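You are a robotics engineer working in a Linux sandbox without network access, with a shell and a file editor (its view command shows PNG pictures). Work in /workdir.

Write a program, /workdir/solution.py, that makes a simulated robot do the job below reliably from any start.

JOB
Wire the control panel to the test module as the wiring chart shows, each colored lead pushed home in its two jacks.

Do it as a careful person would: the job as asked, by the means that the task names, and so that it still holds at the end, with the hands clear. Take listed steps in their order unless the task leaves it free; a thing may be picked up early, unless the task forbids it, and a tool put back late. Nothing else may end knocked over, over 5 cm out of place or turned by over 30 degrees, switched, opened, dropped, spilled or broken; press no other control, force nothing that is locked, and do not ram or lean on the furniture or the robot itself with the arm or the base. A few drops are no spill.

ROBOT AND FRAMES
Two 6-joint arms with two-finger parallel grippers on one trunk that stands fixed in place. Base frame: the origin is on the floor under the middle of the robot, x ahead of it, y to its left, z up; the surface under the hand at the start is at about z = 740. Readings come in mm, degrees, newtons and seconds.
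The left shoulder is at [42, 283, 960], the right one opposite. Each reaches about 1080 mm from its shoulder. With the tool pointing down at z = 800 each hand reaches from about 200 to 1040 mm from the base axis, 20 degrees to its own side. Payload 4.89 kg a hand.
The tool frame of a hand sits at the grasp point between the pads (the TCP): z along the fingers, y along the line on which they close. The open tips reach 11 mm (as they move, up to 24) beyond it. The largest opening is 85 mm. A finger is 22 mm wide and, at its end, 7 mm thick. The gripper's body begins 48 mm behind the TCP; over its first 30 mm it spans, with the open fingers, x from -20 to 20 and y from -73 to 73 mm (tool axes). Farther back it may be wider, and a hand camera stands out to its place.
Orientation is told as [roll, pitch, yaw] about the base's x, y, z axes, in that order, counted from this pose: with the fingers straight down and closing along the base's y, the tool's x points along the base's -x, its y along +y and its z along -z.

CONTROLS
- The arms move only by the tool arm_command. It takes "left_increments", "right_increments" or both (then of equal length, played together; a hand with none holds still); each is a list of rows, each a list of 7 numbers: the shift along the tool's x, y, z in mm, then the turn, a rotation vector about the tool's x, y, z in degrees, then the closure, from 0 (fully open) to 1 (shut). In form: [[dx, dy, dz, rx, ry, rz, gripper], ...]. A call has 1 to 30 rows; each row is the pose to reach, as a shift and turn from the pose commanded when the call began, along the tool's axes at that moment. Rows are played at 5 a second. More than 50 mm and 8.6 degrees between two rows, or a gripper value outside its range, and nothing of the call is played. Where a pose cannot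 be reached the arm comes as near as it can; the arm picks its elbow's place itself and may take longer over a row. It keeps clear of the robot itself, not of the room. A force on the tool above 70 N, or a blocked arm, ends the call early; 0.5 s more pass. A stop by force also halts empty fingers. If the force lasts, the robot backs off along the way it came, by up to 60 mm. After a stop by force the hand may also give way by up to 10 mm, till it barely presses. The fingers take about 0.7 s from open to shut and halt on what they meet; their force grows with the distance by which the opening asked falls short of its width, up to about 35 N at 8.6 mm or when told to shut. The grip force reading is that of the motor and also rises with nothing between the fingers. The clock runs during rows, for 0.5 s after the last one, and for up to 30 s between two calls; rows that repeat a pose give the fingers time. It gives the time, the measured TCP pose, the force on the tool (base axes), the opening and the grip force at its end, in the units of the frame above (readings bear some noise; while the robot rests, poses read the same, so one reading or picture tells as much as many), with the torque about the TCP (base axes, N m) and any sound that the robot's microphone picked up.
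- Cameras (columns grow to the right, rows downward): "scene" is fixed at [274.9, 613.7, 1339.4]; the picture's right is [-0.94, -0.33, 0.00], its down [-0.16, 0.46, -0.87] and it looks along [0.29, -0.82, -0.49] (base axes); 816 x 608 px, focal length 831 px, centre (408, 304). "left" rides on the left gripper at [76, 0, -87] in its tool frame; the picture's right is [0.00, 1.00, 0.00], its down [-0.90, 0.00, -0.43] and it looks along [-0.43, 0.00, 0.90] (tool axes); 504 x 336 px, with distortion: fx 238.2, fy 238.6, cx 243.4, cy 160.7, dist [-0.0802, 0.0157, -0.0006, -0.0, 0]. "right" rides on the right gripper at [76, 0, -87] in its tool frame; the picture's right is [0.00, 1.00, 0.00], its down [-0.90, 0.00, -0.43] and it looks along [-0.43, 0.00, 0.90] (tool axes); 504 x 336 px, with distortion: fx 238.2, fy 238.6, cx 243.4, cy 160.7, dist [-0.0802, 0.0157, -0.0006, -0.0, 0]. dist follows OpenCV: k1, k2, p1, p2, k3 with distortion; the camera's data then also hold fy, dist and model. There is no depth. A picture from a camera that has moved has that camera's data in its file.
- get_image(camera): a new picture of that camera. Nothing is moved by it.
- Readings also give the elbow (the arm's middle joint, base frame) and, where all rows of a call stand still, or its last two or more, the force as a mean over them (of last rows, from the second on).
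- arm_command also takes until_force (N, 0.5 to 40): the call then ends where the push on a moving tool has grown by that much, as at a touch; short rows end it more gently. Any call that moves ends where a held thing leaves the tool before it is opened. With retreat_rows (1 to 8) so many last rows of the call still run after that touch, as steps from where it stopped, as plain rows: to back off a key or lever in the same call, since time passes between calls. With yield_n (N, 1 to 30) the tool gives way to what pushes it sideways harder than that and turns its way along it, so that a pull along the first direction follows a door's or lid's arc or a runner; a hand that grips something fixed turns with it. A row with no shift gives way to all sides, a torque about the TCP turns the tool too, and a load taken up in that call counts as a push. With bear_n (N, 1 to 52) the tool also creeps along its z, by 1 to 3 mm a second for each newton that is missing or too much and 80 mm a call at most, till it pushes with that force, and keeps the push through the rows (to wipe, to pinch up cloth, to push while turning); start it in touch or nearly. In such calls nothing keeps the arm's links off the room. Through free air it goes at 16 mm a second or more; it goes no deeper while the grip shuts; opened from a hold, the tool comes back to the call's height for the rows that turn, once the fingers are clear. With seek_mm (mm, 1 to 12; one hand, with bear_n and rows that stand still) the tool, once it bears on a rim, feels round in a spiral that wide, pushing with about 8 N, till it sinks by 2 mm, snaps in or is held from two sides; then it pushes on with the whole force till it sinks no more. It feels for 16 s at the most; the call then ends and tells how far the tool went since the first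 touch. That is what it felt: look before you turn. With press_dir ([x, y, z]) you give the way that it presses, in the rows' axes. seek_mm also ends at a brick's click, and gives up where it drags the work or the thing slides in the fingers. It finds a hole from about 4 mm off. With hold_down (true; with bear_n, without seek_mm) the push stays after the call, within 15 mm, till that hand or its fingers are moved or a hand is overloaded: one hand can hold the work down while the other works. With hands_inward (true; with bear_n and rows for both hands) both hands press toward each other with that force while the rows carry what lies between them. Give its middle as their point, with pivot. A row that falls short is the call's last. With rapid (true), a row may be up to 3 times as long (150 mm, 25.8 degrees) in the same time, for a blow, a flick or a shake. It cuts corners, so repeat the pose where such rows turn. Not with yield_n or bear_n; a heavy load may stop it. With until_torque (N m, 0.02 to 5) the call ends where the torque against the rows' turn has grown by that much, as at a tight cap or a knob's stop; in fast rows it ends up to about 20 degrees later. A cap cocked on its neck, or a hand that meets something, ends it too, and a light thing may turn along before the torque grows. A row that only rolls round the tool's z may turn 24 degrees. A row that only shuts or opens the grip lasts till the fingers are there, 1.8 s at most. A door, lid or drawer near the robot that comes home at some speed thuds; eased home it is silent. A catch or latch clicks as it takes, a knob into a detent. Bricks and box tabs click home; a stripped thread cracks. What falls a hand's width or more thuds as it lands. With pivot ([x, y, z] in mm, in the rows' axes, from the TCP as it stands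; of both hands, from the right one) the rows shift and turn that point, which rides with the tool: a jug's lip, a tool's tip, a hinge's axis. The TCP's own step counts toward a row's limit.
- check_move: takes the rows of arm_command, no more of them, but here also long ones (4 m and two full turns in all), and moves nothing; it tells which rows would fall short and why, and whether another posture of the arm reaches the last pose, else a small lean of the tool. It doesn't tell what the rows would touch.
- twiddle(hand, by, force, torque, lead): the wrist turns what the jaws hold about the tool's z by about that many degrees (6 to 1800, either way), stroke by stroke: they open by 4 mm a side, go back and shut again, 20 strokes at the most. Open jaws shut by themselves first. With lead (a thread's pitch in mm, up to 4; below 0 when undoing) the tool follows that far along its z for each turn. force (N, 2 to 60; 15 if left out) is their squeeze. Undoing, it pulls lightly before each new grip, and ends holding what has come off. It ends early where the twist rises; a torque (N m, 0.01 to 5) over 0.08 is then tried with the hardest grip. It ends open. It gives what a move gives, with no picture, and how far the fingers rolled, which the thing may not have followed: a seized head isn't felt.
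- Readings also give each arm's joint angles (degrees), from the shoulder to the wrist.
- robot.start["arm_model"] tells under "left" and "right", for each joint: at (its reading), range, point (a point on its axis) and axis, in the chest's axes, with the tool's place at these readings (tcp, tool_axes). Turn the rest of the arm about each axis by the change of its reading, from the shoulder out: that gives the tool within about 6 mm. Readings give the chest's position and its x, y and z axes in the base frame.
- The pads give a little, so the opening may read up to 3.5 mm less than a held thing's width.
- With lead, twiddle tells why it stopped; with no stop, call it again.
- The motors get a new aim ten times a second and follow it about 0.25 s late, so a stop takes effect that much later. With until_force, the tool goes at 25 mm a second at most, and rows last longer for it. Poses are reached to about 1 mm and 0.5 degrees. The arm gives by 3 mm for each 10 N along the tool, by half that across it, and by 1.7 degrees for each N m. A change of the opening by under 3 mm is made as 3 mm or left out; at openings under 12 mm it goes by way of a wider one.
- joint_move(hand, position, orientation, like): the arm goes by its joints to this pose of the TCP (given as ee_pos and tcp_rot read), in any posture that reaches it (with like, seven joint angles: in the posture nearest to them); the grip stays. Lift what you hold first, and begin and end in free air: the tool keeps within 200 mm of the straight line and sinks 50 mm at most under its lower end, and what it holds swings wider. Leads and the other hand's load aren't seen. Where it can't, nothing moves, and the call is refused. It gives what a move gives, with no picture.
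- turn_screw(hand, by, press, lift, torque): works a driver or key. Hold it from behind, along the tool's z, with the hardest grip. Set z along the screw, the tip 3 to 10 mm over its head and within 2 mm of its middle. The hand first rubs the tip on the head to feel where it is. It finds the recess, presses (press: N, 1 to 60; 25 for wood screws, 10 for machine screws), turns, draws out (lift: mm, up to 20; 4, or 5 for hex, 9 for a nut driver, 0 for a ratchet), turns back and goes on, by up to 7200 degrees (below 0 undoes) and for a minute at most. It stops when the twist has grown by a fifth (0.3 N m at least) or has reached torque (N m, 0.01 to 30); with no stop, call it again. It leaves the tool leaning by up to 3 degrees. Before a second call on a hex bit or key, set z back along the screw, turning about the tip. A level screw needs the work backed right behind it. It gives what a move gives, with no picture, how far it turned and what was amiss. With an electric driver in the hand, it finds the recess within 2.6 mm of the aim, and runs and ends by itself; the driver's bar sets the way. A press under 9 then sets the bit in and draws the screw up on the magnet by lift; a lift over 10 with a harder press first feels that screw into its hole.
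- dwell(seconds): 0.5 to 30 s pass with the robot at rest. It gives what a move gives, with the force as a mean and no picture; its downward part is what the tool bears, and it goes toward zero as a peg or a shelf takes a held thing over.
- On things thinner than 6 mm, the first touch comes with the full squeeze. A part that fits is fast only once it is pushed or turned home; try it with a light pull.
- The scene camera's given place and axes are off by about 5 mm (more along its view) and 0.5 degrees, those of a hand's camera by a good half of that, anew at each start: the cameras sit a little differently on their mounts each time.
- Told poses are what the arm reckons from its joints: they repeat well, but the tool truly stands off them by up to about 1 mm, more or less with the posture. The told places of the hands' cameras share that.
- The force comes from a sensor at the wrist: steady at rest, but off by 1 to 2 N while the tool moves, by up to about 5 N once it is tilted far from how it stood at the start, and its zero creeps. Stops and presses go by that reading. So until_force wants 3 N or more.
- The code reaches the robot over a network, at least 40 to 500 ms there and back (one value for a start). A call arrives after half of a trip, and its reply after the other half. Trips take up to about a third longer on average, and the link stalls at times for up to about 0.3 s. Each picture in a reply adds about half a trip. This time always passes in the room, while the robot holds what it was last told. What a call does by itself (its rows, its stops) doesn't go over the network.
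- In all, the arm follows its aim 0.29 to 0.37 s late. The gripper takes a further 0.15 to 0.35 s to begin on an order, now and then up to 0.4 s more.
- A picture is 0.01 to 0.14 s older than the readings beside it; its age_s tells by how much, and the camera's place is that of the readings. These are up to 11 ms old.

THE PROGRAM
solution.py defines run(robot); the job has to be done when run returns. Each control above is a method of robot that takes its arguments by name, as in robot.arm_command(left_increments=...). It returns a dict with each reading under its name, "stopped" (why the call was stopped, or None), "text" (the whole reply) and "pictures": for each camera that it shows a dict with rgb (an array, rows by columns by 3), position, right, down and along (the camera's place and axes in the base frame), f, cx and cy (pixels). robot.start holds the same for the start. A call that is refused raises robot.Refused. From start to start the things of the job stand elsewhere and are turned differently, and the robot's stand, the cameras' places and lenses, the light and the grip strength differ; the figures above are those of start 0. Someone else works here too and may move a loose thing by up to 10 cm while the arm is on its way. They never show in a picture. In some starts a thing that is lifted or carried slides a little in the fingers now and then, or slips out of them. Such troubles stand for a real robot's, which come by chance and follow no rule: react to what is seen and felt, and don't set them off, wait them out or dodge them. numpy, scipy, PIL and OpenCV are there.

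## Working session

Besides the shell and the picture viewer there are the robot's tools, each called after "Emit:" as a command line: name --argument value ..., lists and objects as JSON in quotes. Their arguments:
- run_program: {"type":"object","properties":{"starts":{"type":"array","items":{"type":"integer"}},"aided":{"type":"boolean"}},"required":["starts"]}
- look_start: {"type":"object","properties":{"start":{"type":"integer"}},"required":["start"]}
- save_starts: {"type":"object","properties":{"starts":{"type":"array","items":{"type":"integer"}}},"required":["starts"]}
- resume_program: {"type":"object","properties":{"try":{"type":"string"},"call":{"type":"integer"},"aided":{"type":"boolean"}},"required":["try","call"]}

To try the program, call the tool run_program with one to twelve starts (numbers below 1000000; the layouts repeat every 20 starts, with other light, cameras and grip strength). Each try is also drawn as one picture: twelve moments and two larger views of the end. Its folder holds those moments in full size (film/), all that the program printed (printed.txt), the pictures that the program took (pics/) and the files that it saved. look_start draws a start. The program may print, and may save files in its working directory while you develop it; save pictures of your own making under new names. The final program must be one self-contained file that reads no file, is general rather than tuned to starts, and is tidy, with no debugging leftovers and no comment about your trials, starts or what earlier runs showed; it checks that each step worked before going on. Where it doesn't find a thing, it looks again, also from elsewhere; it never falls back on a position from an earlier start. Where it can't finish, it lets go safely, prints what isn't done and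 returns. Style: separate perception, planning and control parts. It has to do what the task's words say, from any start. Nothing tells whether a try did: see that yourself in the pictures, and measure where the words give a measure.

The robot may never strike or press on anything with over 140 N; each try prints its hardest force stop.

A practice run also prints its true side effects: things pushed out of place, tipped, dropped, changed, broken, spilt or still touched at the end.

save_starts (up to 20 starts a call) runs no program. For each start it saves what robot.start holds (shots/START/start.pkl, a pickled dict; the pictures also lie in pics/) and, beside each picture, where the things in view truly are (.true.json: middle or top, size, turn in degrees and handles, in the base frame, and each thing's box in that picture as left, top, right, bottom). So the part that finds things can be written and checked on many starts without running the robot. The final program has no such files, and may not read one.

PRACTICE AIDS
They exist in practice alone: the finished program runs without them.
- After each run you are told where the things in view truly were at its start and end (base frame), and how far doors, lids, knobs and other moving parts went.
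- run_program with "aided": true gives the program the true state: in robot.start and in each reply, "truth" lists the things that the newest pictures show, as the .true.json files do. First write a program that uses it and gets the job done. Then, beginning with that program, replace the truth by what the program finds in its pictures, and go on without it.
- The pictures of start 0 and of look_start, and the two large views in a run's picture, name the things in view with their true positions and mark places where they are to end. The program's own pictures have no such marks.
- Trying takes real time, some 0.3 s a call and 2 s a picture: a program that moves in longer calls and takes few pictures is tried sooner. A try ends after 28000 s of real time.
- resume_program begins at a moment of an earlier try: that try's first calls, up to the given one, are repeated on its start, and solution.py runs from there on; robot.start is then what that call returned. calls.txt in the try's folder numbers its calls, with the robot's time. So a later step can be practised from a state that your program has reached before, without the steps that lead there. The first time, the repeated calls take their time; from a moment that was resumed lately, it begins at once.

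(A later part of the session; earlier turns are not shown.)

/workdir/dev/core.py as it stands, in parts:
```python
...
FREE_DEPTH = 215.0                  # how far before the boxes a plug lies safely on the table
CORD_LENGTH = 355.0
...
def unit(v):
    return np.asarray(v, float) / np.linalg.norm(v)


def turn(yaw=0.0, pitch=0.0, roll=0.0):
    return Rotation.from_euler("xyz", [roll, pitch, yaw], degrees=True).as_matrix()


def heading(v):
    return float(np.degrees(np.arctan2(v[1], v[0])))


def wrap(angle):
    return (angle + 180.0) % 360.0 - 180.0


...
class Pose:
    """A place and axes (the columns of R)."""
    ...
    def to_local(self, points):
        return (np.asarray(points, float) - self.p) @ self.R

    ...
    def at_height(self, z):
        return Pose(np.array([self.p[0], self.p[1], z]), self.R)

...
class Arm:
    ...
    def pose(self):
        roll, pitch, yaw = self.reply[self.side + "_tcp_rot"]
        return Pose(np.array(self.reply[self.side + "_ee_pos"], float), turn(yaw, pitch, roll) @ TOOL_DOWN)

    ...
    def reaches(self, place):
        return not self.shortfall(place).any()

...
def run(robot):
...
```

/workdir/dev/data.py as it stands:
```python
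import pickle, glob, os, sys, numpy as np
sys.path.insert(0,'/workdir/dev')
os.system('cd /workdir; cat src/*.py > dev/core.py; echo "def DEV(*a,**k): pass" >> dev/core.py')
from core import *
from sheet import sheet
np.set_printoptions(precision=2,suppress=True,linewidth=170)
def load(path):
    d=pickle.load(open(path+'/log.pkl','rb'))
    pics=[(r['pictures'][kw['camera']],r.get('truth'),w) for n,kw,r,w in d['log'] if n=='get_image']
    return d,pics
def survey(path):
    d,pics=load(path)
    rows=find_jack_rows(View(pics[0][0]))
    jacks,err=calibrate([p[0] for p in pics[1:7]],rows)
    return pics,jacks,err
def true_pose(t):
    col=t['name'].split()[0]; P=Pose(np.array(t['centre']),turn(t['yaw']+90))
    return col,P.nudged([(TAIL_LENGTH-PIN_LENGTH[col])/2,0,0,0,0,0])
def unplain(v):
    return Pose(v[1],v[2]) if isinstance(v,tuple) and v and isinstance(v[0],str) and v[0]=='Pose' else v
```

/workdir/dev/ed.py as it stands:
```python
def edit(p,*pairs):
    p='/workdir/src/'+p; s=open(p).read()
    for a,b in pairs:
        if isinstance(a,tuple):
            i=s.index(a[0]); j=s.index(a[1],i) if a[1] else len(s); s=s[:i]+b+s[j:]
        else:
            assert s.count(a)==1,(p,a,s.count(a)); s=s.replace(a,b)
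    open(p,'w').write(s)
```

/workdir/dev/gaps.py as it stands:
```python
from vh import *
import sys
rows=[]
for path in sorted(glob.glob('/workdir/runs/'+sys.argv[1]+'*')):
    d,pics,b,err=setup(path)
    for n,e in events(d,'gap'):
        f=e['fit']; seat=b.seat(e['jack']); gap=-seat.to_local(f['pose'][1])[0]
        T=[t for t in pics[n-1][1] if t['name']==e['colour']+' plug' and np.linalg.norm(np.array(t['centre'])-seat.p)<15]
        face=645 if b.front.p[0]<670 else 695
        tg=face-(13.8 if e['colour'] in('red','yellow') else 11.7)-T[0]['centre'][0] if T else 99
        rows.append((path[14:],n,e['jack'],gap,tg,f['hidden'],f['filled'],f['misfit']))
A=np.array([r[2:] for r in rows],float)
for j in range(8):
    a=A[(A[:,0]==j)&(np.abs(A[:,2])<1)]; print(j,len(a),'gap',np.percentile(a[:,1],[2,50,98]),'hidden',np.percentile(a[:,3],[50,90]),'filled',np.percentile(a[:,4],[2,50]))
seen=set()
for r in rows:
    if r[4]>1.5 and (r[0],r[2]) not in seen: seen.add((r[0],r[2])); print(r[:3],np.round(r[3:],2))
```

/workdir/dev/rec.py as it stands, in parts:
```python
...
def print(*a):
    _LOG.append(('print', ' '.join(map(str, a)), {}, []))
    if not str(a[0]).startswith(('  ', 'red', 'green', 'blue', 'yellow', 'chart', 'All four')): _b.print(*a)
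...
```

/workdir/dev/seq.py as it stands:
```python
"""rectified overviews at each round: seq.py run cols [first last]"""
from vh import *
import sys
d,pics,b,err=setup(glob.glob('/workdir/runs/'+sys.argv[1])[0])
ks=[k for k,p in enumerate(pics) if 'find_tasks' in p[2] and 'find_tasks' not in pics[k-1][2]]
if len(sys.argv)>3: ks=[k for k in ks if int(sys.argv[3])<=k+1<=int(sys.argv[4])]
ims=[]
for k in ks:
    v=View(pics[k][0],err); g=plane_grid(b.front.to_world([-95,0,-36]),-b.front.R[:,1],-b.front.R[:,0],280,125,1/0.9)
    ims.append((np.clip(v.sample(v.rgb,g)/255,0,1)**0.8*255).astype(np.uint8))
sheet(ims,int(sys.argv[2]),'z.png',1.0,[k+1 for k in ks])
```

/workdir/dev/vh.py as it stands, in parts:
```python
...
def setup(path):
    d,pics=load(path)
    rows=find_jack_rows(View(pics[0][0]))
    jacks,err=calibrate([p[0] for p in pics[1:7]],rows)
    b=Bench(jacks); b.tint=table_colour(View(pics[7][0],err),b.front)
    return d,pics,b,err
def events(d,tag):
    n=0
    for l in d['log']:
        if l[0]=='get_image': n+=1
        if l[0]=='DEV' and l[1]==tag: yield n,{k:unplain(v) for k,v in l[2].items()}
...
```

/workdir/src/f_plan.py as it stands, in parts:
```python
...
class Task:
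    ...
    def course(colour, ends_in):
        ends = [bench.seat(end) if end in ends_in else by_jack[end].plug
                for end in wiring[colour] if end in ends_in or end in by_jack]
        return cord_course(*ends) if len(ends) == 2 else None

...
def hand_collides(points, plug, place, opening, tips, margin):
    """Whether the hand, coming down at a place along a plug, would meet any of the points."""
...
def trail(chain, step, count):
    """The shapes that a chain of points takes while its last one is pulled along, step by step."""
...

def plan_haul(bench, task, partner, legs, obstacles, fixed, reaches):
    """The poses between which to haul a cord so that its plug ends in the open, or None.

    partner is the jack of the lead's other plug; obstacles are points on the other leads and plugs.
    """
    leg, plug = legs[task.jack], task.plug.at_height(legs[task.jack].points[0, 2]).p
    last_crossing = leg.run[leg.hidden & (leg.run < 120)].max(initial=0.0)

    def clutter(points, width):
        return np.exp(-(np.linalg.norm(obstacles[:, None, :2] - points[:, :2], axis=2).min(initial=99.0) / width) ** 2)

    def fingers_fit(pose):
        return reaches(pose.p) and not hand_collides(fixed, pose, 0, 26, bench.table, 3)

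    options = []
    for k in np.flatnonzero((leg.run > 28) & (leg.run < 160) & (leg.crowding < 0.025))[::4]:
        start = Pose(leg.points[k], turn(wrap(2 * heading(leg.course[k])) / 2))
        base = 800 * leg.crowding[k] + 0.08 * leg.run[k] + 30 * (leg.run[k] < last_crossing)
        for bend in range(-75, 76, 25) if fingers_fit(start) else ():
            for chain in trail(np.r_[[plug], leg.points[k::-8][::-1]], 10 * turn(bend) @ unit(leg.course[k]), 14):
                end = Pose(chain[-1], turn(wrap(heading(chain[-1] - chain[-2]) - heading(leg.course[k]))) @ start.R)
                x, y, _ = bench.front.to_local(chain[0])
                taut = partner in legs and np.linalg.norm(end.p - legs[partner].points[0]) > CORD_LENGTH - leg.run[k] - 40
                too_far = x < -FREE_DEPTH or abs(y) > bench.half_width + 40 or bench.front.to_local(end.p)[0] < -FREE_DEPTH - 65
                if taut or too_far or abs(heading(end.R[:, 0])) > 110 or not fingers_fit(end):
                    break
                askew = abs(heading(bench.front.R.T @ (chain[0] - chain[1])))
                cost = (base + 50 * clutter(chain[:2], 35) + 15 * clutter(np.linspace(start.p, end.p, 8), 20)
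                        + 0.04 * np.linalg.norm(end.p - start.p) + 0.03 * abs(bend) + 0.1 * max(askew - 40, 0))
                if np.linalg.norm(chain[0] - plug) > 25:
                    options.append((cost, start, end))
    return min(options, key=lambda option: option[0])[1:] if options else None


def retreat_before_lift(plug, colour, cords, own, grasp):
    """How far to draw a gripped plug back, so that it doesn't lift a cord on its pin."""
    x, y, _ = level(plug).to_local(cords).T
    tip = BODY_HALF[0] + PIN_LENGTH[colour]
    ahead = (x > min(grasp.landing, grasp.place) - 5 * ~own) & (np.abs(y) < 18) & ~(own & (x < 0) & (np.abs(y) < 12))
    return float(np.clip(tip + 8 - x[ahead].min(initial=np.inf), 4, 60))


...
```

Emit:
run_program --starts '[69,71,58,50,53,42]' --aided true

```text
start 69: the program ran to its end; ended at 672 s after 326 calls; force stops 0; side effects: none; picture: runs/018_start69/film.png
truly, at the start (base frame, mm): green lead middle [533.0, 256.0, 743.0]; green plug middle [650.0, 259.0, 746.0], turned -103.0 degrees; green plug middle [637.0, 202.0, 746.0], turned -103.0 degrees; red lead middle [500.0, 86.0, 743.0]; red plug middle [591.0, 153.0, 746.0], turned -67.0 degrees; red plug middle [616.0, 100.0, 746.0], turned -73.0 degrees; yellow lead middle [520.0, 48.0, 744.0]; yellow plug middle [626.0, 6.0, 746.0], turned -129.0 degrees; yellow plug middle [593.0, -44.0, 746.0], turned -124.0 degrees; blue lead middle [418.0, -177.0, 742.0]; blue plug middle [487.0, -83.0, 746.0], turned -51.0 degrees; blue plug middle [524.0, -127.0, 746.0], turned -51.0 degrees; track signal middle [635.0, 470.0, 781.0], turned 180.0 degrees; stone abutment middle [700.0, 435.0, 770.0], turned -90.0 degrees; short stone pier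 middle [790.0, 425.0, 774.0], turned -90.0 degrees; new decoder middle [610.0, -305.0, 755.0], turned -90.0 degrees
truly, at the end (base frame, mm): green lead middle [581.0, 100.0, 759.0]; green plug middle [683.0, 187.0, 780.0], turned -89.0 degrees; green plug middle [683.0, -1.0, 780.0], turned -91.0 degrees; red lead middle [601.0, 94.0, 767.0]; red plug middle [681.0, 235.0, 780.0], turned -90.0 degrees; red plug middle [681.0, -49.0, 780.0], turned -90.0 degrees; yellow lead middle [601.0, 2.0, 759.0]; yellow plug middle [681.0, 139.0, 780.0], turned -90.0 degrees; yellow plug middle [681.0, -144.0, 780.0], turned -94.0 degrees; blue lead middle [580.0, -2.0, 761.0]; blue plug middle [684.0, 91.0, 780.0], turned -90.0 degrees; blue plug middle [683.0, -97.0, 780.0], turned -90.0 degrees; wiring chart middle [920.0, 61.0, 885.0], turned -92.0 degrees; track signal middle [635.0, 470.0, 781.0], turned 180.0 degrees; bridge track middle [635.0, 605.0, 745.0], turned -90.0 degrees; new decoder middle [610.0, -305.0, 755.0], turned -90.0 degrees
seated 8 failures 5 671.5
cpu 76.0

start 71: the program ran to its end; ended at 536 s after 249 calls; force stops 0; side effects: none; picture: runs/018_start71/film.png
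truly, at the start (base frame, mm): green lead middle [431.0, 184.0, 744.0]; green plug middle [530.0, 253.0, 746.0], turned -70.0 degrees; green plug middle [544.0, 197.0, 746.0], turned -71.0 degrees; red lead middle [411.0, 107.0, 744.0]; red plug middle [519.0, 133.0, 746.0], turned -90.0 degrees; red plug middle [525.0, 78.0, 746.0], turned -92.0 degrees; yellow lead middle [470.0, 43.0, 743.0]; yellow plug middle [589.0, 48.0, 746.0], turned -112.0 degrees; yellow plug middle [567.0, -6.0, 746.0], turned -112.0 degrees; blue lead middle [421.0, -89.0, 743.0]; blue plug middle [538.0, -100.0, 746.0], turned -110.0 degrees; blue plug middle [518.0, -155.0, 746.0], turned -110.0 degrees; new decoder middle [560.0, -305.0, 755.0], turned -90.0 degrees; track signal middle [585.0, 470.0, 781.0], turned 180.0 degrees; antistatic pad middle [560.0, -305.0, 746.0], turned -90.0 degrees; stone abutment middle [650.0, 435.0, 770.0], turned -90.0 degrees
truly, at the end (base frame, mm): green lead middle [530.0, 92.0, 760.0]; green plug middle [634.0, 187.0, 780.0], turned -90.0 degrees; green plug middle [633.0, -1.0, 780.0], turned -90.0 degrees; red lead middle [551.0, 93.0, 760.0]; red plug middle [631.0, 234.0, 780.0], turned -86.0 degrees; red plug middle [631.0, -48.0, 780.0], turned -93.0 degrees; yellow lead middle [553.0, -4.0, 760.0]; yellow plug middle [631.0, 139.0, 780.0], turned -90.0 degrees; yellow plug middle [631.0, -145.0, 780.0], turned -90.0 degrees; blue lead middle [530.0, -2.0, 761.0]; blue plug middle [633.0, 91.0, 780.0], turned -90.0 degrees; blue plug middle [633.0, -97.0, 780.0], turned -90.0 degrees; wiring chart middle [863.0, 37.0, 885.0], turned -90.0 degrees; track signal middle [585.0, 470.0, 781.0], turned 180.0 degrees; bridge track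 middle [585.0, 605.0, 745.0], turned -90.0 degrees; stone abutment middle [650.0, 435.0, 770.0], turned -90.0 degrees
seated 8 failures 1 535.4
cpu 65.6

start 58: the program ran to its end; ended at 587 s after 228 calls; force stops 0; side effects: none; picture: runs/018_start58/film.png
truly, at the start (base frame, mm): green lead middle [454.0, 269.0, 743.0]; green plug middle [571.0, 276.0, 746.0], turned -101.0 degrees; green plug middle [560.0, 219.0, 746.0], turned -101.0 degrees; red lead middle [479.0, 87.0, 743.0]; red plug middle [556.0, 171.0, 746.0], turned -55.0 degrees; red plug middle [590.0, 123.0, 746.0], turned -55.0 degrees; yellow lead middle [398.0, -42.0, 743.0]; yellow plug middle [479.0, 41.0, 746.0], turned -59.0 degrees; yellow plug middle [509.0, -8.0, 746.0], turned -59.0 degrees; blue lead middle [419.0, -185.0, 743.0]; blue plug middle [528.0, -141.0, 746.0], turned -82.0 degrees; blue plug middle [536.0, -198.0, 746.0], turned -82.0 degrees; new decoder middle [560.0, -305.0, 755.0], turned -90.0 degrees; antistatic pad middle [560.0, -305.0, 746.0], turned -90.0 degrees; locomotive shell middle [580.0, -470.0, 819.0], turned -90.0 degrees; locomotive leaflet middle [794.0, -470.0, 873.0], turned -90.0 degrees
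truly, at the end (base frame, mm): green lead middle [530.0, 92.0, 760.0]; green plug middle [634.0, 187.0, 780.0], turned -90.0 degrees; green plug middle [634.0, -1.0, 780.0], turned -90.0 degrees; red lead middle [553.0, 93.0, 760.0]; red plug middle [631.0, 235.0, 780.0], turned -90.0 degrees; red plug middle [631.0, -49.0, 780.0], turned -90.0 degrees; yellow lead middle [552.0, -3.0, 760.0]; yellow plug middle [631.0, 139.0, 780.0], turned -89.0 degrees; yellow plug middle [631.0, -145.0, 780.0], turned -90.0 degrees; blue lead middle [530.0, -2.0, 761.0]; blue plug middle [634.0, 91.0, 780.0], turned -90.0 degrees; blue plug middle [633.0, -97.0, 780.0], turned -90.0 degrees; wiring chart middle [869.0, 45.0, 885.0], turned -90.0 degrees; track signal middle [585.0, 470.0, 781.0], turned 180.0 degrees; bridge track middle [585.0, 605.0, 745.0], turned -90.0 degrees; stone abutment middle [650.0, 435.0, 770.0], turned -90.0 degrees
seated 8 failures 0 585.9
cpu 62.6

start 50: the program ran to its end; ended at 500 s after 230 calls; force stops 0; side effects: none; picture: runs/018_start50/film.png
truly, at the start (base frame, mm): green lead middle [472.0, 58.0, 743.0]; green plug middle [577.0, 110.0, 746.0], turned -78.0 degrees; green plug middle [589.0, 53.0, 746.0], turned -78.0 degrees; red lead middle [534.0, -16.0, 743.0]; red plug middle [649.0, -7.0, 746.0], turned -100.0 degrees; red plug middle [639.0, -64.0, 746.0], turned -100.0 degrees; yellow lead middle [539.0, -187.0, 743.0]; yellow plug middle [651.0, -168.0, 746.0], turned -91.0 degrees; yellow plug middle [650.0, -226.0, 746.0], turned -91.0 degrees; blue lead middle [416.0, -226.0, 742.0]; blue plug middle [533.0, -229.0, 746.0], turned -106.0 degrees; blue plug middle [518.0, -285.0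, 746.0], turned -106.0 degrees; stone abutment middle [700.0, 285.0, 770.0], turned -90.0 degrees; track signal middle [635.0, 320.0, 781.0], turned 180.0 degrees; short stone pier middle [790.0, 275.0, 774.0], turned -90.0 degrees; new decoder middle [610.0, -455.0, 755.0], turned -90.0 degrees
truly, at the end (base frame, mm): green lead middle [580.0, -57.0, 760.0]; green plug middle [684.0, 37.0, 780.0], turned -90.0 degrees; green plug middle [683.0, -151.0, 780.0], turned -90.0 degrees; red lead middle [604.0, -57.0, 760.0]; red plug middle [681.0, 85.0, 780.0], turned -90.0 degrees; red plug middle [681.0, -199.0, 780.0], turned -90.0 degrees; yellow lead middle [601.0, -155.0, 763.0]; yellow plug middle [681.0, -12.0, 780.0], turned -88.0 degrees; yellow plug middle [681.0, -295.0, 780.0], turned -91.0 degrees; blue lead middle [581.0, -154.0, 759.0]; blue plug middle [683.0, -59.0, 780.0], turned -90.0 degrees; blue plug middle [683.0, -247.0, 780.0], turned -90.0 degrees; wiring chart middle [928.0, -99.0, 885.0], turned -89.0 degrees; bridge track middle [635.0, 455.0, 745.0], turned -90.0 degrees; new decoder middle [610.0, -455.0, 755.0], turned -90.0 degrees; short stone pier middle [790.0, 275.0, 774.0], turned -90.0 degrees
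seated 8 failures 0 499.5
cpu 50.6

start 53: the program ran to its end; ended at 533 s after 249 calls; force stops 0; side effects: none; picture: runs/018_start53/film.png
truly, at the start (base frame, mm): green lead middle [497.0, 97.0, 744.0]; green plug middle [601.0, 157.0, 746.0], turned -72.0 degrees; green plug middle [610.0, 106.0, 746.0], turned -72.0 degrees; red lead middle [534.0, 34.0, 744.0]; red plug middle [647.0, 59.0, 746.0], turned -86.0 degrees; red plug middle [644.0, 3.0, 746.0], turned -92.0 degrees; yellow lead middle [535.0, -86.0, 743.0]; yellow plug middle [646.0, -54.0, 746.0], turned -89.0 degrees; yellow plug middle [647.0, -112.0, 746.0], turned -89.0 degrees; blue lead middle [502.0, -172.0, 743.0]; blue plug middle [619.0, -178.0, 746.0], turned -107.0 degrees; blue plug middle [602.0, -233.0, 746.0], turned -107.0 degrees; track signal middle [635.0, 370.0, 781.0], turned 180.0 degrees; stone abutment middle [700.0, 335.0, 770.0], turned -90.0 degrees; scrap tray middle [505.0, -405.0, 751.0], turned -90.0 degrees; new decoder middle [610.0, -405.0, 755.0], turned -90.0 degrees
truly, at the end (base frame, mm): green lead middle [580.0, -7.0, 760.0]; green plug middle [683.0, 87.0, 780.0], turned -90.0 degrees; green plug middle [683.0, -101.0, 780.0], turned -90.0 degrees; red lead middle [604.0, -2.0, 763.0]; red plug middle [681.0, 134.0, 780.0], turned -89.0 degrees; red plug middle [681.0, -149.0, 780.0], turned -91.0 degrees; yellow lead middle [601.0, -101.0, 763.0]; yellow plug middle [681.0, 39.0, 780.0], turned -90.0 degrees; yellow plug middle [681.0, -245.0, 780.0], turned -91.0 degrees; blue lead middle [582.0, -109.0, 759.0]; blue plug middle [683.0, -9.0, 780.0], turned -90.0 degrees; blue plug middle [683.0, -197.0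, 780.0], turned -90.0 degrees; wiring chart middle [922.0, -62.0, 885.0], turned -88.0 degrees; bridge track middle [635.0, 505.0, 745.0], turned -90.0 degrees; short stone pier middle [790.0, 325.0, 774.0], turned -90.0 degrees; track signal middle [635.0, 370.0, 781.0], turned 180.0 degrees
seated 8 failures 1 532.3
cpu 60.2

start 42: the program ran to its end; ended at 817 s after 379 calls; force stops 0; side effects: none; picture: runs/018_start42/film.png
truly, at the start (base frame, mm): green lead middle [461.0, 189.0, 743.0]; green plug middle [574.0, 223.0, 746.0], turned -87.0 degrees; green plug middle [576.0, 165.0, 746.0], turned -87.0 degrees; red lead middle [515.0, 41.0, 744.0]; red plug middle [612.0, 109.0, 746.0], turned -68.0 degrees; red plug middle [627.0, 53.0, 746.0], turned -68.0 degrees; yellow lead middle [497.0, -28.0, 743.0]; yellow plug middle [601.0, 4.0, 746.0], turned -90.0 degrees; yellow plug middle [616.0, -44.0, 746.0], turned -88.0 degrees; blue lead middle [527.0, -99.0, 743.0]; blue plug middle [643.0, -83.0, 746.0], turned -96.0 degrees; blue plug middle [637.0, -141.0, 746.0], turned -96.0 degrees; track signal middle [635.0, 470.0, 781.0], turned 180.0 degrees; stone abutment middle [700.0, 435.0, 770.0], turned -90.0 degrees; short stone pier middle [790.0, 425.0, 774.0], turned -90.0 degrees; girder span middle [697.0, 530.0, 750.0], turned -90.0 degrees
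truly, at the end (base frame, mm): green lead middle [581.0, 91.0, 759.0]; green plug middle [684.0, 187.0, 780.0], turned -90.0 degrees; green plug middle [683.0, -1.0, 780.0], turned -90.0 degrees; red lead middle [603.0, 88.0, 769.0]; red plug middle [681.0, 235.0, 780.0], turned -90.0 degrees; red plug middle [681.0, -49.0, 780.0], turned -90.0 degrees; yellow lead middle [604.0, -2.0, 765.0]; yellow plug middle [681.0, 139.0, 780.0], turned -90.0 degrees; yellow plug middle [681.0, -145.0, 780.0], turned -91.0 degrees; blue lead middle [581.0, -3.0, 757.0]; blue plug middle [683.0, 91.0, 780.0], turned -90.0 degrees; blue plug middle [683.0, -97.0, 780.0], turned -90.0 degrees; wiring chart middle [927.0, 34.0, 885.0], turned -90.0 degrees; track signal middle [635.0, 470.0, 781.0], turned 180.0 degrees; bridge track middle [635.0, 605.0, 745.0], turned -90.0 degrees; short stone pier middle [790.0, 425.0, 774.0], turned -90.0 degrees
seated 8 failures 13 816.7
cpu 111.4
```

```bash
cd /workdir && cp solution.py dev/solution_018.py; python dev/show.py 018 | cut -c1-230; cd dev; python gaps.py 018
```

```text
== 018_start42 y7 r0 y2 y2 y2 y2 b3 b6 r5 g4 g1 y2 y2 r0
   27 y2 (611,22,-6°) G30:23,-5,19,1.5,13.6,40 H32:x-14.6 p1.9 f0.96 w13.2 !plug has slid in fingers
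   51 y2 (555,74,9°) G54:23,-5,19,1.5,14,40 !unplug 0 <pop@command> !another plug had to come out first
   57 b3 (641,-83,-7°) !pinned {2} G60:-5,-5,26,1.5,0,4 H62:x-2.2 p-12.5 f0.94 w12.7
   74 r5 (574,115,39°) !pinned {2} G77:-5,-5,19,1.5,1,4
   82 g4 (573,165,4°) !pinned {0} G85:-5,-5,26,1.5,0,4
   91 g1 (573,216,48°) !pinned {0} G94:27,-1,19,1.5,21.9,40 H96:x-3.2 p-14.3 f0.94 w13.2
   101 y2 (646,-73,-57°) G104:-5,-5,19,8.5,23.6,18 H106:x4 p-6.4 f0.94 w12.7 !plug had to be laid straight first
   109 y2 (611,-120,-35°) G112:-5,-5,26,6.9,0,4 !again 4.4
   117 r0 (523,131,80°) G120:19,-5,26,1.5,10.1,40 H122:x-2.5 p-23.1 f0.95 w13.2
== 018_start50 y7 r0 y2 r5 b6 b3 g4 g1
   35 r5 (640,-64,-21°) !pinned {2} G38:-5,-5,26,1.5,0,4
   51 b3 (582,-166,27°) !pinned {7} G54:3,-5,26,1.5,8.5,7 H56:x1.1 p-18.1 f0.86 w13.1 H57:x3 p-5.7 f0.83 w13.1
== 018_start53 r0 y7 r5 y2 b3 b6 g4 g1 g4
   27 r5 (643,4,-2°) !pinned {4} G30:-5,-5,26,1.6,0,4
   35 y2 (646,-57,25°) !pinned {5} G38:-5,-5,26,1.5,0,4
   43 b3 (616,-176,-18°) !pinned {7} G46:7,-5,19,1.5,10.1,4
   60 g4 (626,99,54°) G63:-1,-1,26,1.5,41,40 !haul [536.  13.] [-120.   49.] 0.3 2.3 !plug had to be hauled into open first
== 018_start58 r0 r5 y2 y7 g4 g1 b3 b6
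== 018_start69 y7 y2 g4 g1 r0 r0 r0 r5 r5 r5 r5 b3 b6
   11 y7 (593,-45,-34°) !pinned {5} G14:-5,-5,26,1.5,0,4
   43 r0 (591,149,45°) !pinned {4} G46:-53,-5,19,1.5,16.5,57 !hooked !haul [493.  52.] [-21. -46.] -0.1 2.7 !plug had to be hauled into open first
   50 r0 (557,114,47°) !pinned {4} G53:-5,-5,19,1.5,1,6 !hooked !haul [499.  46.] [ -66. -101.] -0.1 2.4 !plug had to be hauled into open first
   65 r5 (640,44,-10°) !pinned {1} G68:-5,-5,26,2.1,0,4 !hooked !haul [558.  75.] [-44.  78.] -0.0 2.4 !haul stopped [-34.  62.  12.] !plug had to be hauled into open first
   72 r5 (600,49,-57°) !pinned {1} G75:-5,-5,19,5.3,19.8,18 !hooked !haul [517. 160.] [-13.  48.] 0.5 2.7 !plug had to be hauled into open first
   79 r5 (580,93,-49°) !pinned {1} G82:-17,-9,26,3.3,7,31 !hooked !haul [524. 166.] [-80. 115.] 0.1 2.4 !plug had to be hauled into open first
   94 b3 (491,-95,33°) G97:-5,-5,26,1.5,0,4 H99:x-1.3 p-10.8 f0.93 w12.7
== 018_start71 y2 y7 r0 r5 g4 g1 g4 b3 b6
   19 y7 (568,-5,-33°) G22:-5,-5,26,1.5,0,4 H24:x-1 p-10.5 f0.94 w12.9
   35 r5 (527,79,-19°) !pinned {4} G38:-5,-5,26,1.5,0,12
   43 g4 (559,181,58°) G46:-53,-5,26,5,43,60 !haul [487. 112.] [-121.  -47.] 0.0 2.3 !plug had to be hauled into open first
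   66 b3 (535,-98,-20°) G69:-21,-5,26,1.5,9.2,38 H71:x-1.9 p-16.4 f0.94 w12.9 H72:x-0.9 p-14.1 f0.93 w12.9
   75 b6 (519,-148,-60°) G78:-5,-5,26,1.5,0,4 H80:x-0.4 p-12.8 f0.92 w13.1
0 43 gap [1.07 1.64 2.16] hidden [0.05 0.06] filled [0.91 0.92]
1 24 gap [0.76 1.52 1.89] hidden [0.06 0.07] filled [0.91 0.92]
2 41 gap [1.01 1.52 2.09] hidden [0.05 0.07] filled [0.9 0.9]
3 22 gap [1.15 1.66 2.1 ] hidden [0.04 0.06] filled [0.91 0.92]
4 26 gap [0.76 1.41 1.86] hidden [0.06 0.06] filled [0.81 0.9 ]
5 34 gap [1.05 1.6  2.05] hidden [0.06 0.06] filled [0.92 0.92]
6 18 gap [1.08 1.34 1.89] hidden [0.05 0.06] filled [0.93 0.93]
7 56 gap [0.96 1.36 2.3 ] hidden [0.05 0.06] filled [0.91 0.92]
```

```bash
cd /workdir && python - <<'E'
import pickle
d=pickle.load(open('runs/018_start42/log.pkl','rb')); n=0
for l in d['log']:
    if l[0]=='get_image': n+=1
    if l[0]=='print' and 26<n<58: print(n,l[1][:130])
E
cd dev; python seq.py 018_start42 4
```

```text
27 yellow 2 [611.  22. 747.] -6 6 163.4
30   grasp (23, -5, 19.0, np.float64(1.5)) 13.6 40
32   held [-14.6   0.5   0. ] [-0.2  1.9 -1.1] [0.96 0.05 1.  ] 13.2
32   Setback: the plug has slid in the fingers
35 yellow 2 [561.  34. 747.] -14 6 207.7
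38   grasp (35, -5, 19.0, np.float64(1.5)) 15.8 39
40   held [-15.    0.4  -0. ] [-0.6  1.2 -0.2] [0.96 0.06 1.  ] 13.2
40   Setback: the plug has slid in the fingers
43 yellow 2 [537.  53. 747.] -10 6 252.7
46   grasp (35, -5, 19.0, np.float64(1.5)) 15.7 39
48   held [-12.2   0.1  -0. ] [-0.3 -1.  -0.8] [0.96 0.05 1.  ] 13.2
48   Setback: the plug has slid in the fingers
51 yellow 2 [555.  74. 747.] 9 6 299.0
54   grasp (23, -5, 19.0, np.float64(1.5)) 14.0 40
54   unplug 0
54   Setback: another plug had to come out first
57 blue 3 [641. -83. 747.] -7 7 346.4
57   pinned {2}
```

View /workdir/dev/z.png

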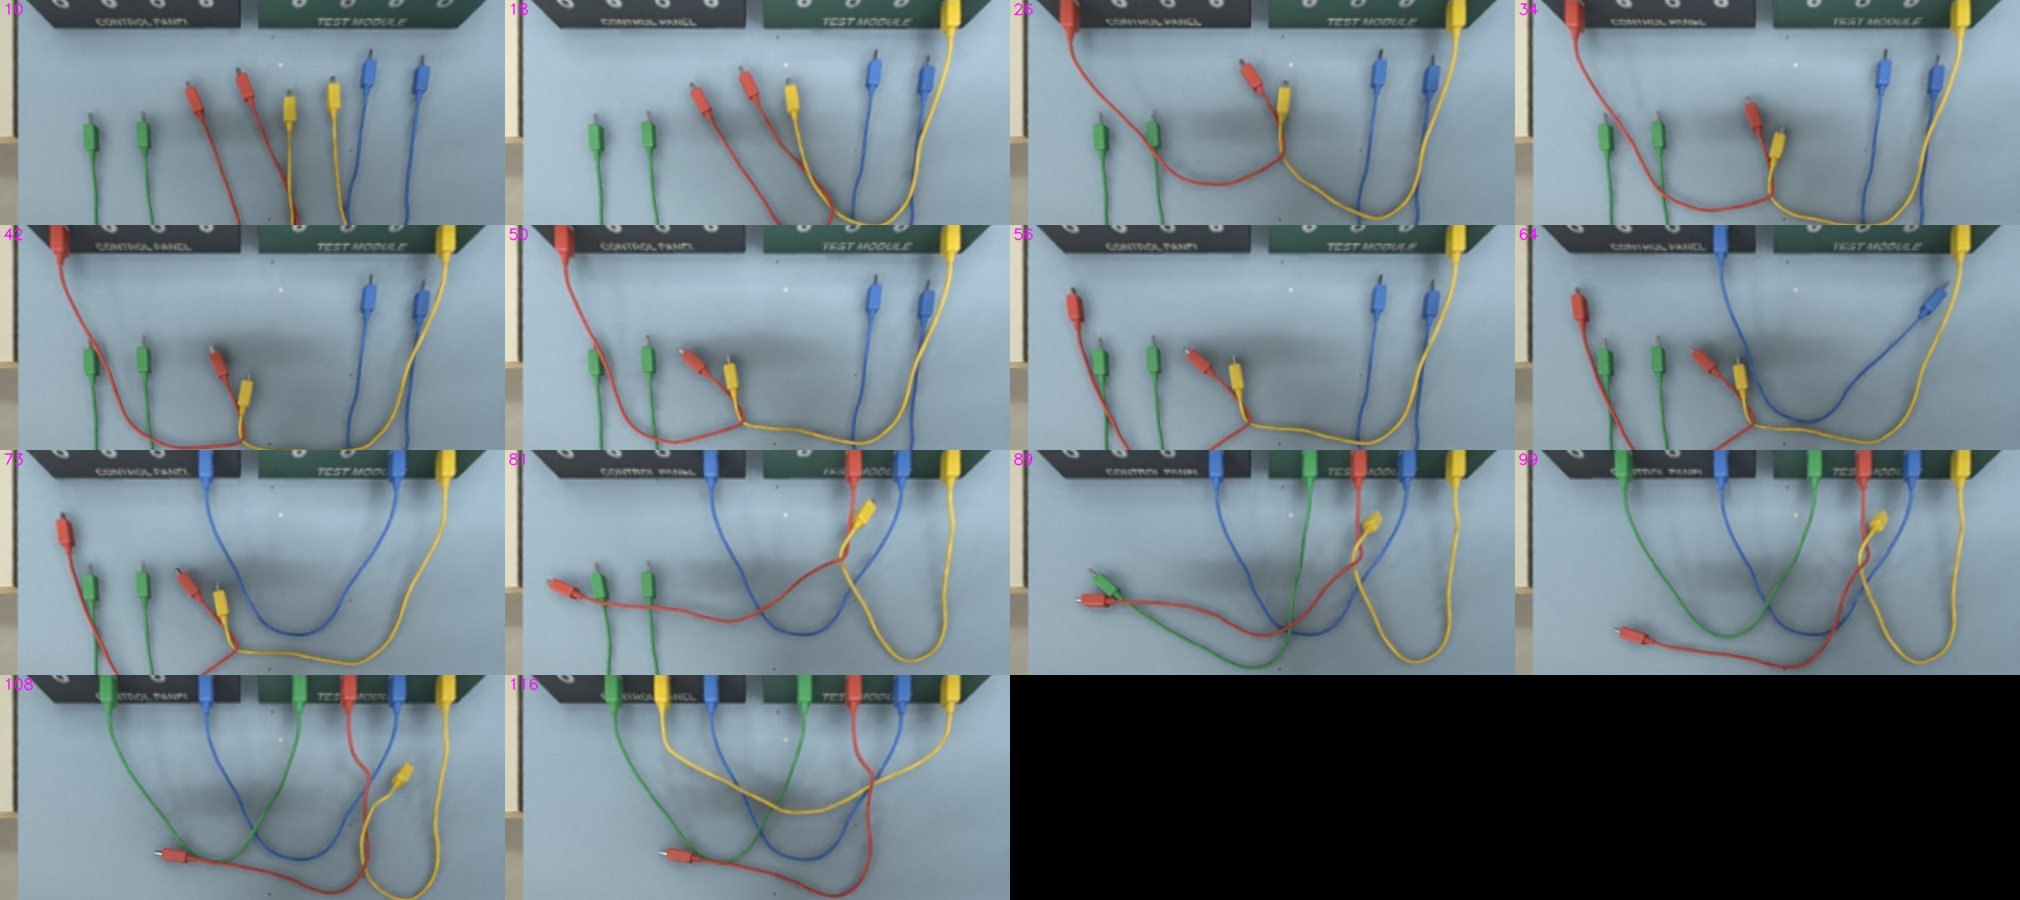

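```bash
cd /workdir/dev && python hl.py 018_start42:2,3,4 018_start69:4,5,7,8,9,10; python - <<'E'
from vh import *
d,pics,b,err=setup('/workdir/runs/018_start42')
for n,e in list(events(d,'legs'))[2:5]:
    l=e['legs'].get(2); print(n, l and (l['run'][-1], np.c_[l['run'],l['crowding'],l['hidden']][::8].T))
E
```

```text
018_start42 2 yellow 2 13.598325947690073 [(array([530.,   8., 744.]), 46), (array([461., -64., 744.]), 46)] 0.1
018_start42 3 yellow 2 15.763182885360344 None 0.0
018_start42 4 yellow 2 15.650913504003174 None 0.0
018_start69 4 red 0 16.526230191492825 [(array([493.,  52., 744.]), 41), (array([463.,  26., 744.]), 41)] 0.1
018_start69 5 red 0 1.0 [(array([499.,  46., 744.]), 57), (array([434., -55., 744.]), 57)] 0.2
018_start69 7 red 5 0.0 [(array([558.,  75., 744.]), -36), (array([514., 153., 744.]), -60)] 0.1
018_start69 8 red 5 19.7801959678765 [(array([517., 160., 744.]), -50), (array([505., 208., 744.]), -73)] 0.1
018_start69 9 red 5 7.04753098328587 [(array([524., 166., 744.]), -55), (array([445., 281., 744.]), -55)] 0.1
018_start69 10 red 5 0.0 [(array([470., 247., 744.]), -62), (array([456., 274., 744.]), -62)] 0.1
27 (np.float64(201.5443962541521), array([[  0.  ,  10.83,  22.83,  34.85,  47.72,  62.55,  78.02,  92.34, 106.82, 121.62, 134.97, 148.14, 160.79, 172.92, 185.82, 201.54],
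       [  0.07,   0.04,   0.05,   0.11,   0.09,   0.  ,   0.  ,   0.  ,   0.  ,   0.01,   0.05,   0.09,   0.1 ,   0.01,   0.  ,   0.06],
       [  0.  ,   0.  ,   0.  ,   0.  ,   0.  ,   0.  ,   0.  ,   0.  ,   0.  ,   0.  ,   0.  ,   0.  ,   0.  ,   0.  ,   0.  ,   0.  ]]))
35 (np.float64(201.14213083255694), array([[  0.  ,  10.94,  23.05,  35.16,  50.53,  65.65,  78.29,  90.46, 102.62, 114.93, 127.06, 139.06, 151.06, 163.06, 175.63, 191.3 ],
       [  0.06,   0.04,   0.06,   0.1 ,   0.04,   0.  ,   0.  ,   0.  ,   0.  ,   0.  ,   0.  ,   0.06,   0.09,   0.1 ,   0.02,   0.01],
       [  0.  ,   0.  ,   0.  ,   1.  ,   0.  ,   0.  ,   0.  ,   0.  ,   0.  ,   0.  ,   0.  ,   0.  ,   0.  ,   0.  ,   0.  ,   0.  ]]))
43 (np.float64(202.00283203196307), array([[  0.  ,  10.95,  22.95,  36.23,  50.38,  62.62,  74.69,  86.78,  98.79, 110.88, 122.9 , 134.99, 147.  , 159.12, 171.7 , 187.27],
       [  0.06,   0.04,   0.09,   0.09,   0.  ,   0.  ,   0.  ,   0.  ,   0.  ,   0.  ,   0.  ,   0.  ,   0.07,   0.09,   0.08,   0.  ],
       [  0.  ,   0.  ,   0.  ,   0.  ,   0.  ,   0.  ,   0.  ,   0.  ,   0.  ,   0.  ,   0.  ,   0.  ,   0.  ,   0.  ,   0.  ,   0.  ]]))
```

View /workdir/dev/z.png

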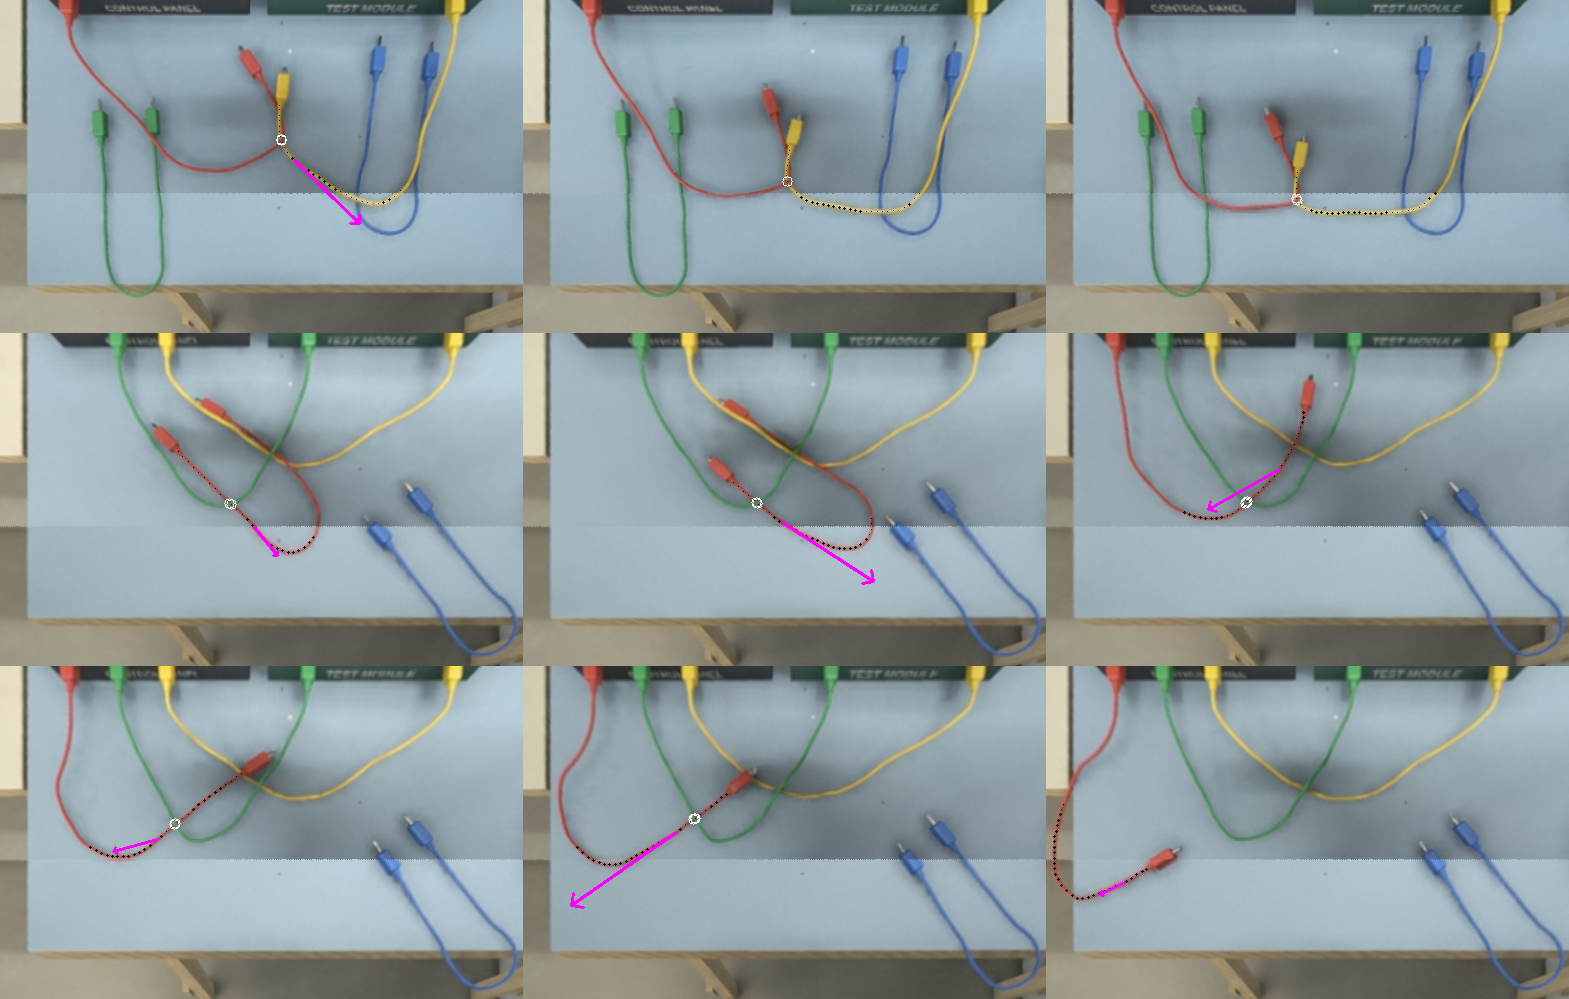

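```bash
cd /workdir/dev && python - <<'E'
from ed import edit
edit('f_plan.py',(("def plan_haul(","def retreat_before_lift"),'''def plan_haul(bench, task, partner, legs, obstacles, fixed, reaches):
    """The poses between which to haul a cord so that its plug ends in the open, or None.

    partner is the jack of the lead's other plug; obstacles are points on the other leads and plugs.
    """
    leg, plug = legs[task.jack], task.plug.at_height(legs[task.jack].points[0, 2]).p
    last_crossing = leg.run[leg.hidden & (leg.run < 150)].max(initial=-np.inf)

    def clutter(points, width):
        return np.exp(-(np.linalg.norm(obstacles[:, None, :2] - points[:, :2], axis=2).min(initial=99.0) / width) ** 2)

    def fingers_fit(pose):
        return (reaches(pose.p) and abs(heading(pose.R[:, 0])) < 110 and bench.front.to_local(pose.p)[0] > -FREE_DEPTH - 65
                and not hand_collides(fixed, pose, 0, 26, bench.table, 3))

    def span(point):
        return np.linalg.norm(point - legs[partner].points[0]) if partner in legs else 0.0

    options = []
    for k in np.flatnonzero((leg.run > 28) & (leg.run < 180) & (leg.crowding < 0.025))[::4]:
        start = Pose(leg.points[k], turn(wrap(2 * heading(leg.course[k])) / 2))
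        base = 800 * leg.crowding[k] + 0.08 * leg.run[k] + 30 * (leg.run[k] < last_crossing)
        longest_span = max(CORD_LENGTH - leg.run[k] - 40, span(start.p))
        for bend in range(-75, 76, 25) if fingers_fit(start) else ():
            for chain in trail(np.r_[[plug], leg.points[k::-8][::-1]], 10 * turn(bend) @ unit(leg.course[k]), 17):
                end = Pose(chain[-1], turn(wrap(heading(chain[-1] - chain[-2]) - heading(leg.course[k]))) @ start.R)
                x, y, _ = bench.front.to_local(chain[0])
                if span(end.p) > longest_span or x < -FREE_DEPTH or abs(y) > bench.half_width + 40 or not fingers_fit(end):
                    break
                drawn = np.linalg.norm(chain[0] - plug)
                askew = abs(heading(bench.front.R.T @ (chain[0] - chain[1])))
                cost = (base + 50 * clutter(chain[:2], 35) + 15 * clutter(np.linspace(start.p, end.p, 8), 20)
                        + 0.4 * max(last_crossing + 50 - drawn, 0) + 0.04 * drawn + 0.03 * abs(bend) + 0.1 * max(askew - 40, 0))
                if drawn > 25:
                    options.append((cost, start, end))
    return min(options, key=lambda option: option[0])[1:] if options else None


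'''),("(x > min(grasp.landing, grasp.place) - 5 * ~own)","(x > grasp.landing - 5 * ~own)"))
E
python hl.py 018_start42:2,3,4 018_start69:4,5,7,8,9 018_start71:4
python - <<'E'
from data import *
# plugs that jump between two pictures taken with no contact in between
for path in sorted(glob.glob('/workdir/runs/01[58]*')):
    d=pickle.load(open(path+'/log.pkl','rb')); last=None; n=0; touched=False
    for l in d['log']:
        if l[0]=='arm_command':
            if l[2]['right_ee_pos'][2]<838: touched=True
        if l[0]=='get_image':
            n+=1; T=[(t['name'],np.array(t['centre'])) for t in l[2].get('truth',[])]
            if last and not touched:
                for nm,c in T:
                    if 'plug' in nm: continue
                    o=[np.linalg.norm(c-q) for m,q in last if m==nm]
                    if o and min(o)>8: print(path[14:],n,nm,round(min(o)))
            last=T; touched=False
E
```

```text
018_start42 2 yellow 2 13.598325947690073 [(array([530.,   8., 744.]), 46), (array([461., -64., 744.]), 46)] 0.2
018_start42 3 yellow 2 15.763182885360344 [(array([486.,  18., 744.]), 64), (array([443., -72., 744.]), 64)] 0.2
018_start42 4 yellow 2 15.650913504003174 [(array([473.,   2., 744.]), -87), (array([640., -33., 744.]), -12)] 0.2
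018_start69 4 red 0 16.526230191492825 [(array([505.,  62., 744.]), 44), (array([516., -87., 744.]), 94)] 0.1
018_start69 5 red 0 1.0 [(array([499.,  46., 744.]), 57), (array([434., -55., 744.]), 57)] 0.2
018_start69 7 red 5 0.0 [(array([504., 148., 744.]), -87), (array([495., 318., 744.]), -87)] 0.2
018_start69 8 red 5 19.7801959678765 [(array([501., 184., 744.]), -70), (array([514., 353., 744.]), -95)] 0.2
018_start69 9 red 5 7.04753098328587 [(array([524., 166., 744.]), -55), (array([445., 281., 744.]), -55)] 0.2
018_start71 4 green 4 43.0110341563219 [(array([487., 112., 744.]), 21), (array([365.,  65., 744.]), 21)] 0.2
015_start20 11 girder span 120
015_start20 19 girder span 120
015_start20 20 girder span 120
015_start20 27 girder span 120
015_start20 35 girder span 120
015_start20 43 girder span 120
015_start20 62 girder span 120
015_start20 70 girder span 120
015_start30 87 girder span 120
015_start30 95 girder span 120
018_start50 61 girder span 120
018_start50 69 girder span 120
```

View /workdir/dev/z.png

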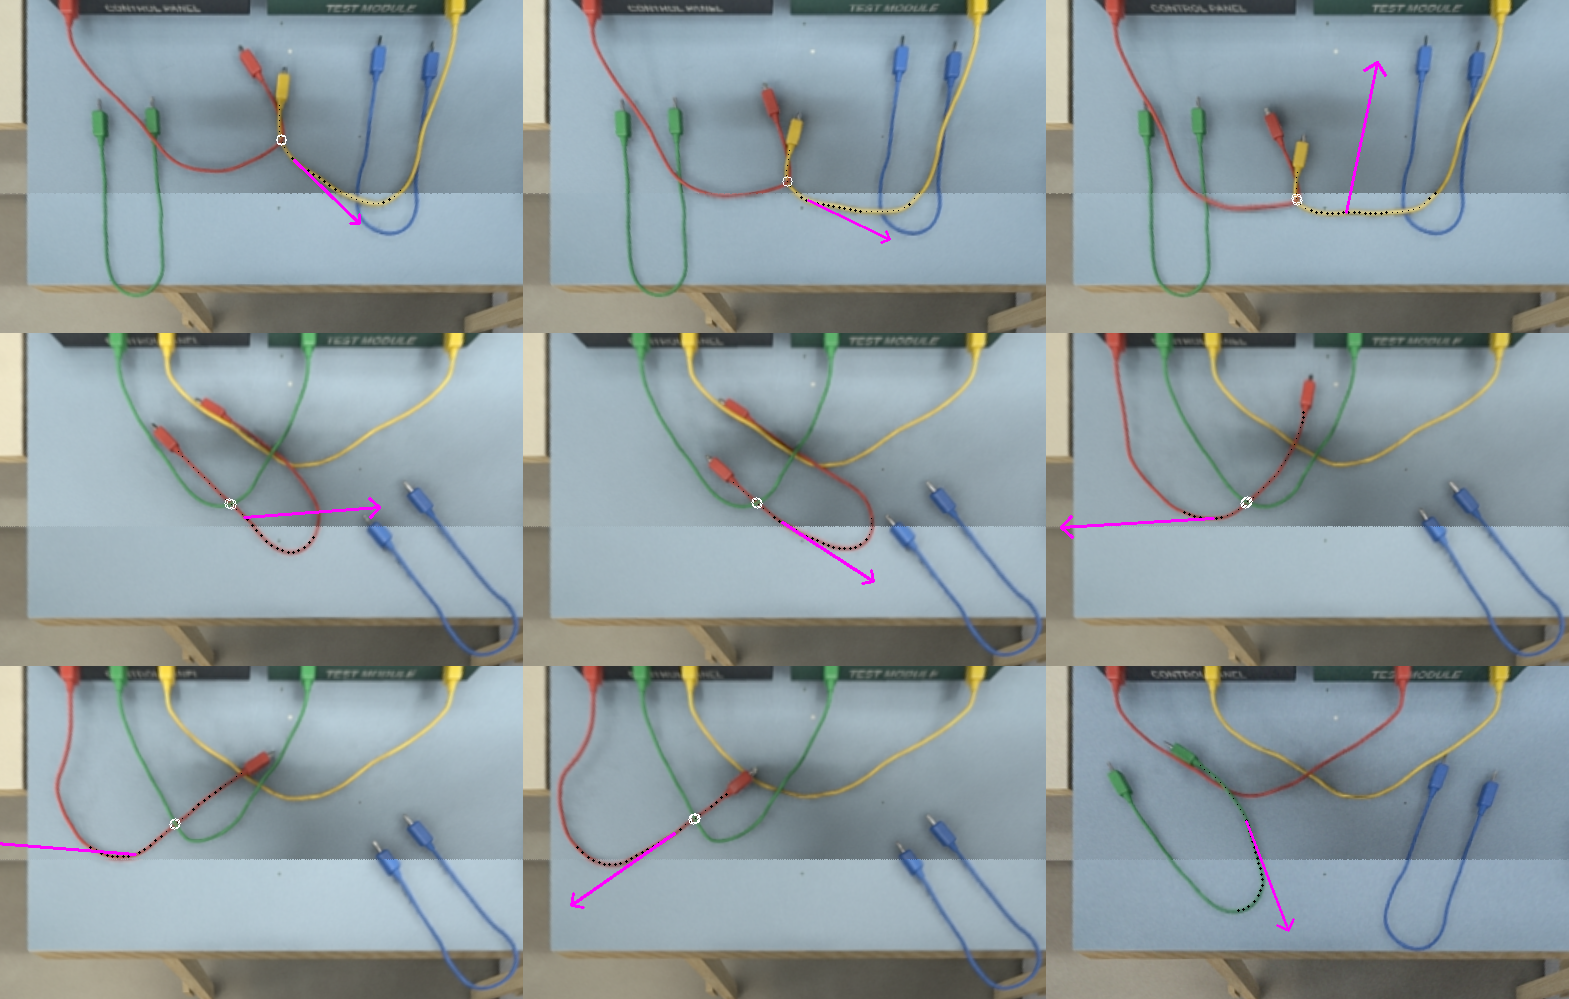

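```bash
cd /workdir/dev && python - <<'E'
from ed import edit
edit('f_plan.py',("""        return (reaches(pose.p) and abs(heading(pose.R[:, 0])) < 110 and bench.front.to_local(pose.p)[0] > -FREE_DEPTH - 65
                and not hand_collides(fixed, pose, 0, 26, bench.table, 3))
""","""        return (on_table(pose.p, FREE_DEPTH + 65) and reaches(pose.p) and abs(heading(pose.R[:, 0])) < 110
                and not hand_collides(fixed, pose, 0, 26, bench.table, 3))
"""),("""    def fingers_fit(pose):
""","""    def on_table(point, depth):
        x, y, _ = bench.front.to_local(point)
        return x > -depth and abs(y) < bench.half_width + 30

    def fingers_fit(pose):
"""),("""                x, y, _ = bench.front.to_local(chain[0])
                if span(end.p) > longest_span or x < -FREE_DEPTH or abs(y) > bench.half_width + 40 or not fingers_fit(end):
""","""                if span(end.p) > longest_span or not on_table(chain[0], FREE_DEPTH) or not fingers_fit(end):
"""))
E
python hl.py 018_start69:7,8,9 015_start38:5; cd ..; cat src/*.py dev/rec.py > solution.py
```

```text
018_start69 7 red 5 0.0 [(array([504., 142., 744.]), -80), (array([531., 238., 744.]), -105)] 0.1
018_start69 8 red 5 19.7801959678765 [(array([574.,  89., 744.]), -55), (array([476., 228., 744.]), -55)] 0.2
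018_start69 9 red 5 7.04753098328587 [(array([524., 166., 744.]), -55), (array([445., 281., 744.]), -55)] 0.2
015_start38 5 green 4 45.0 [(array([501., 195., 744.]), 1), (array([410., 301., 744.]), -49)] 0.4
```

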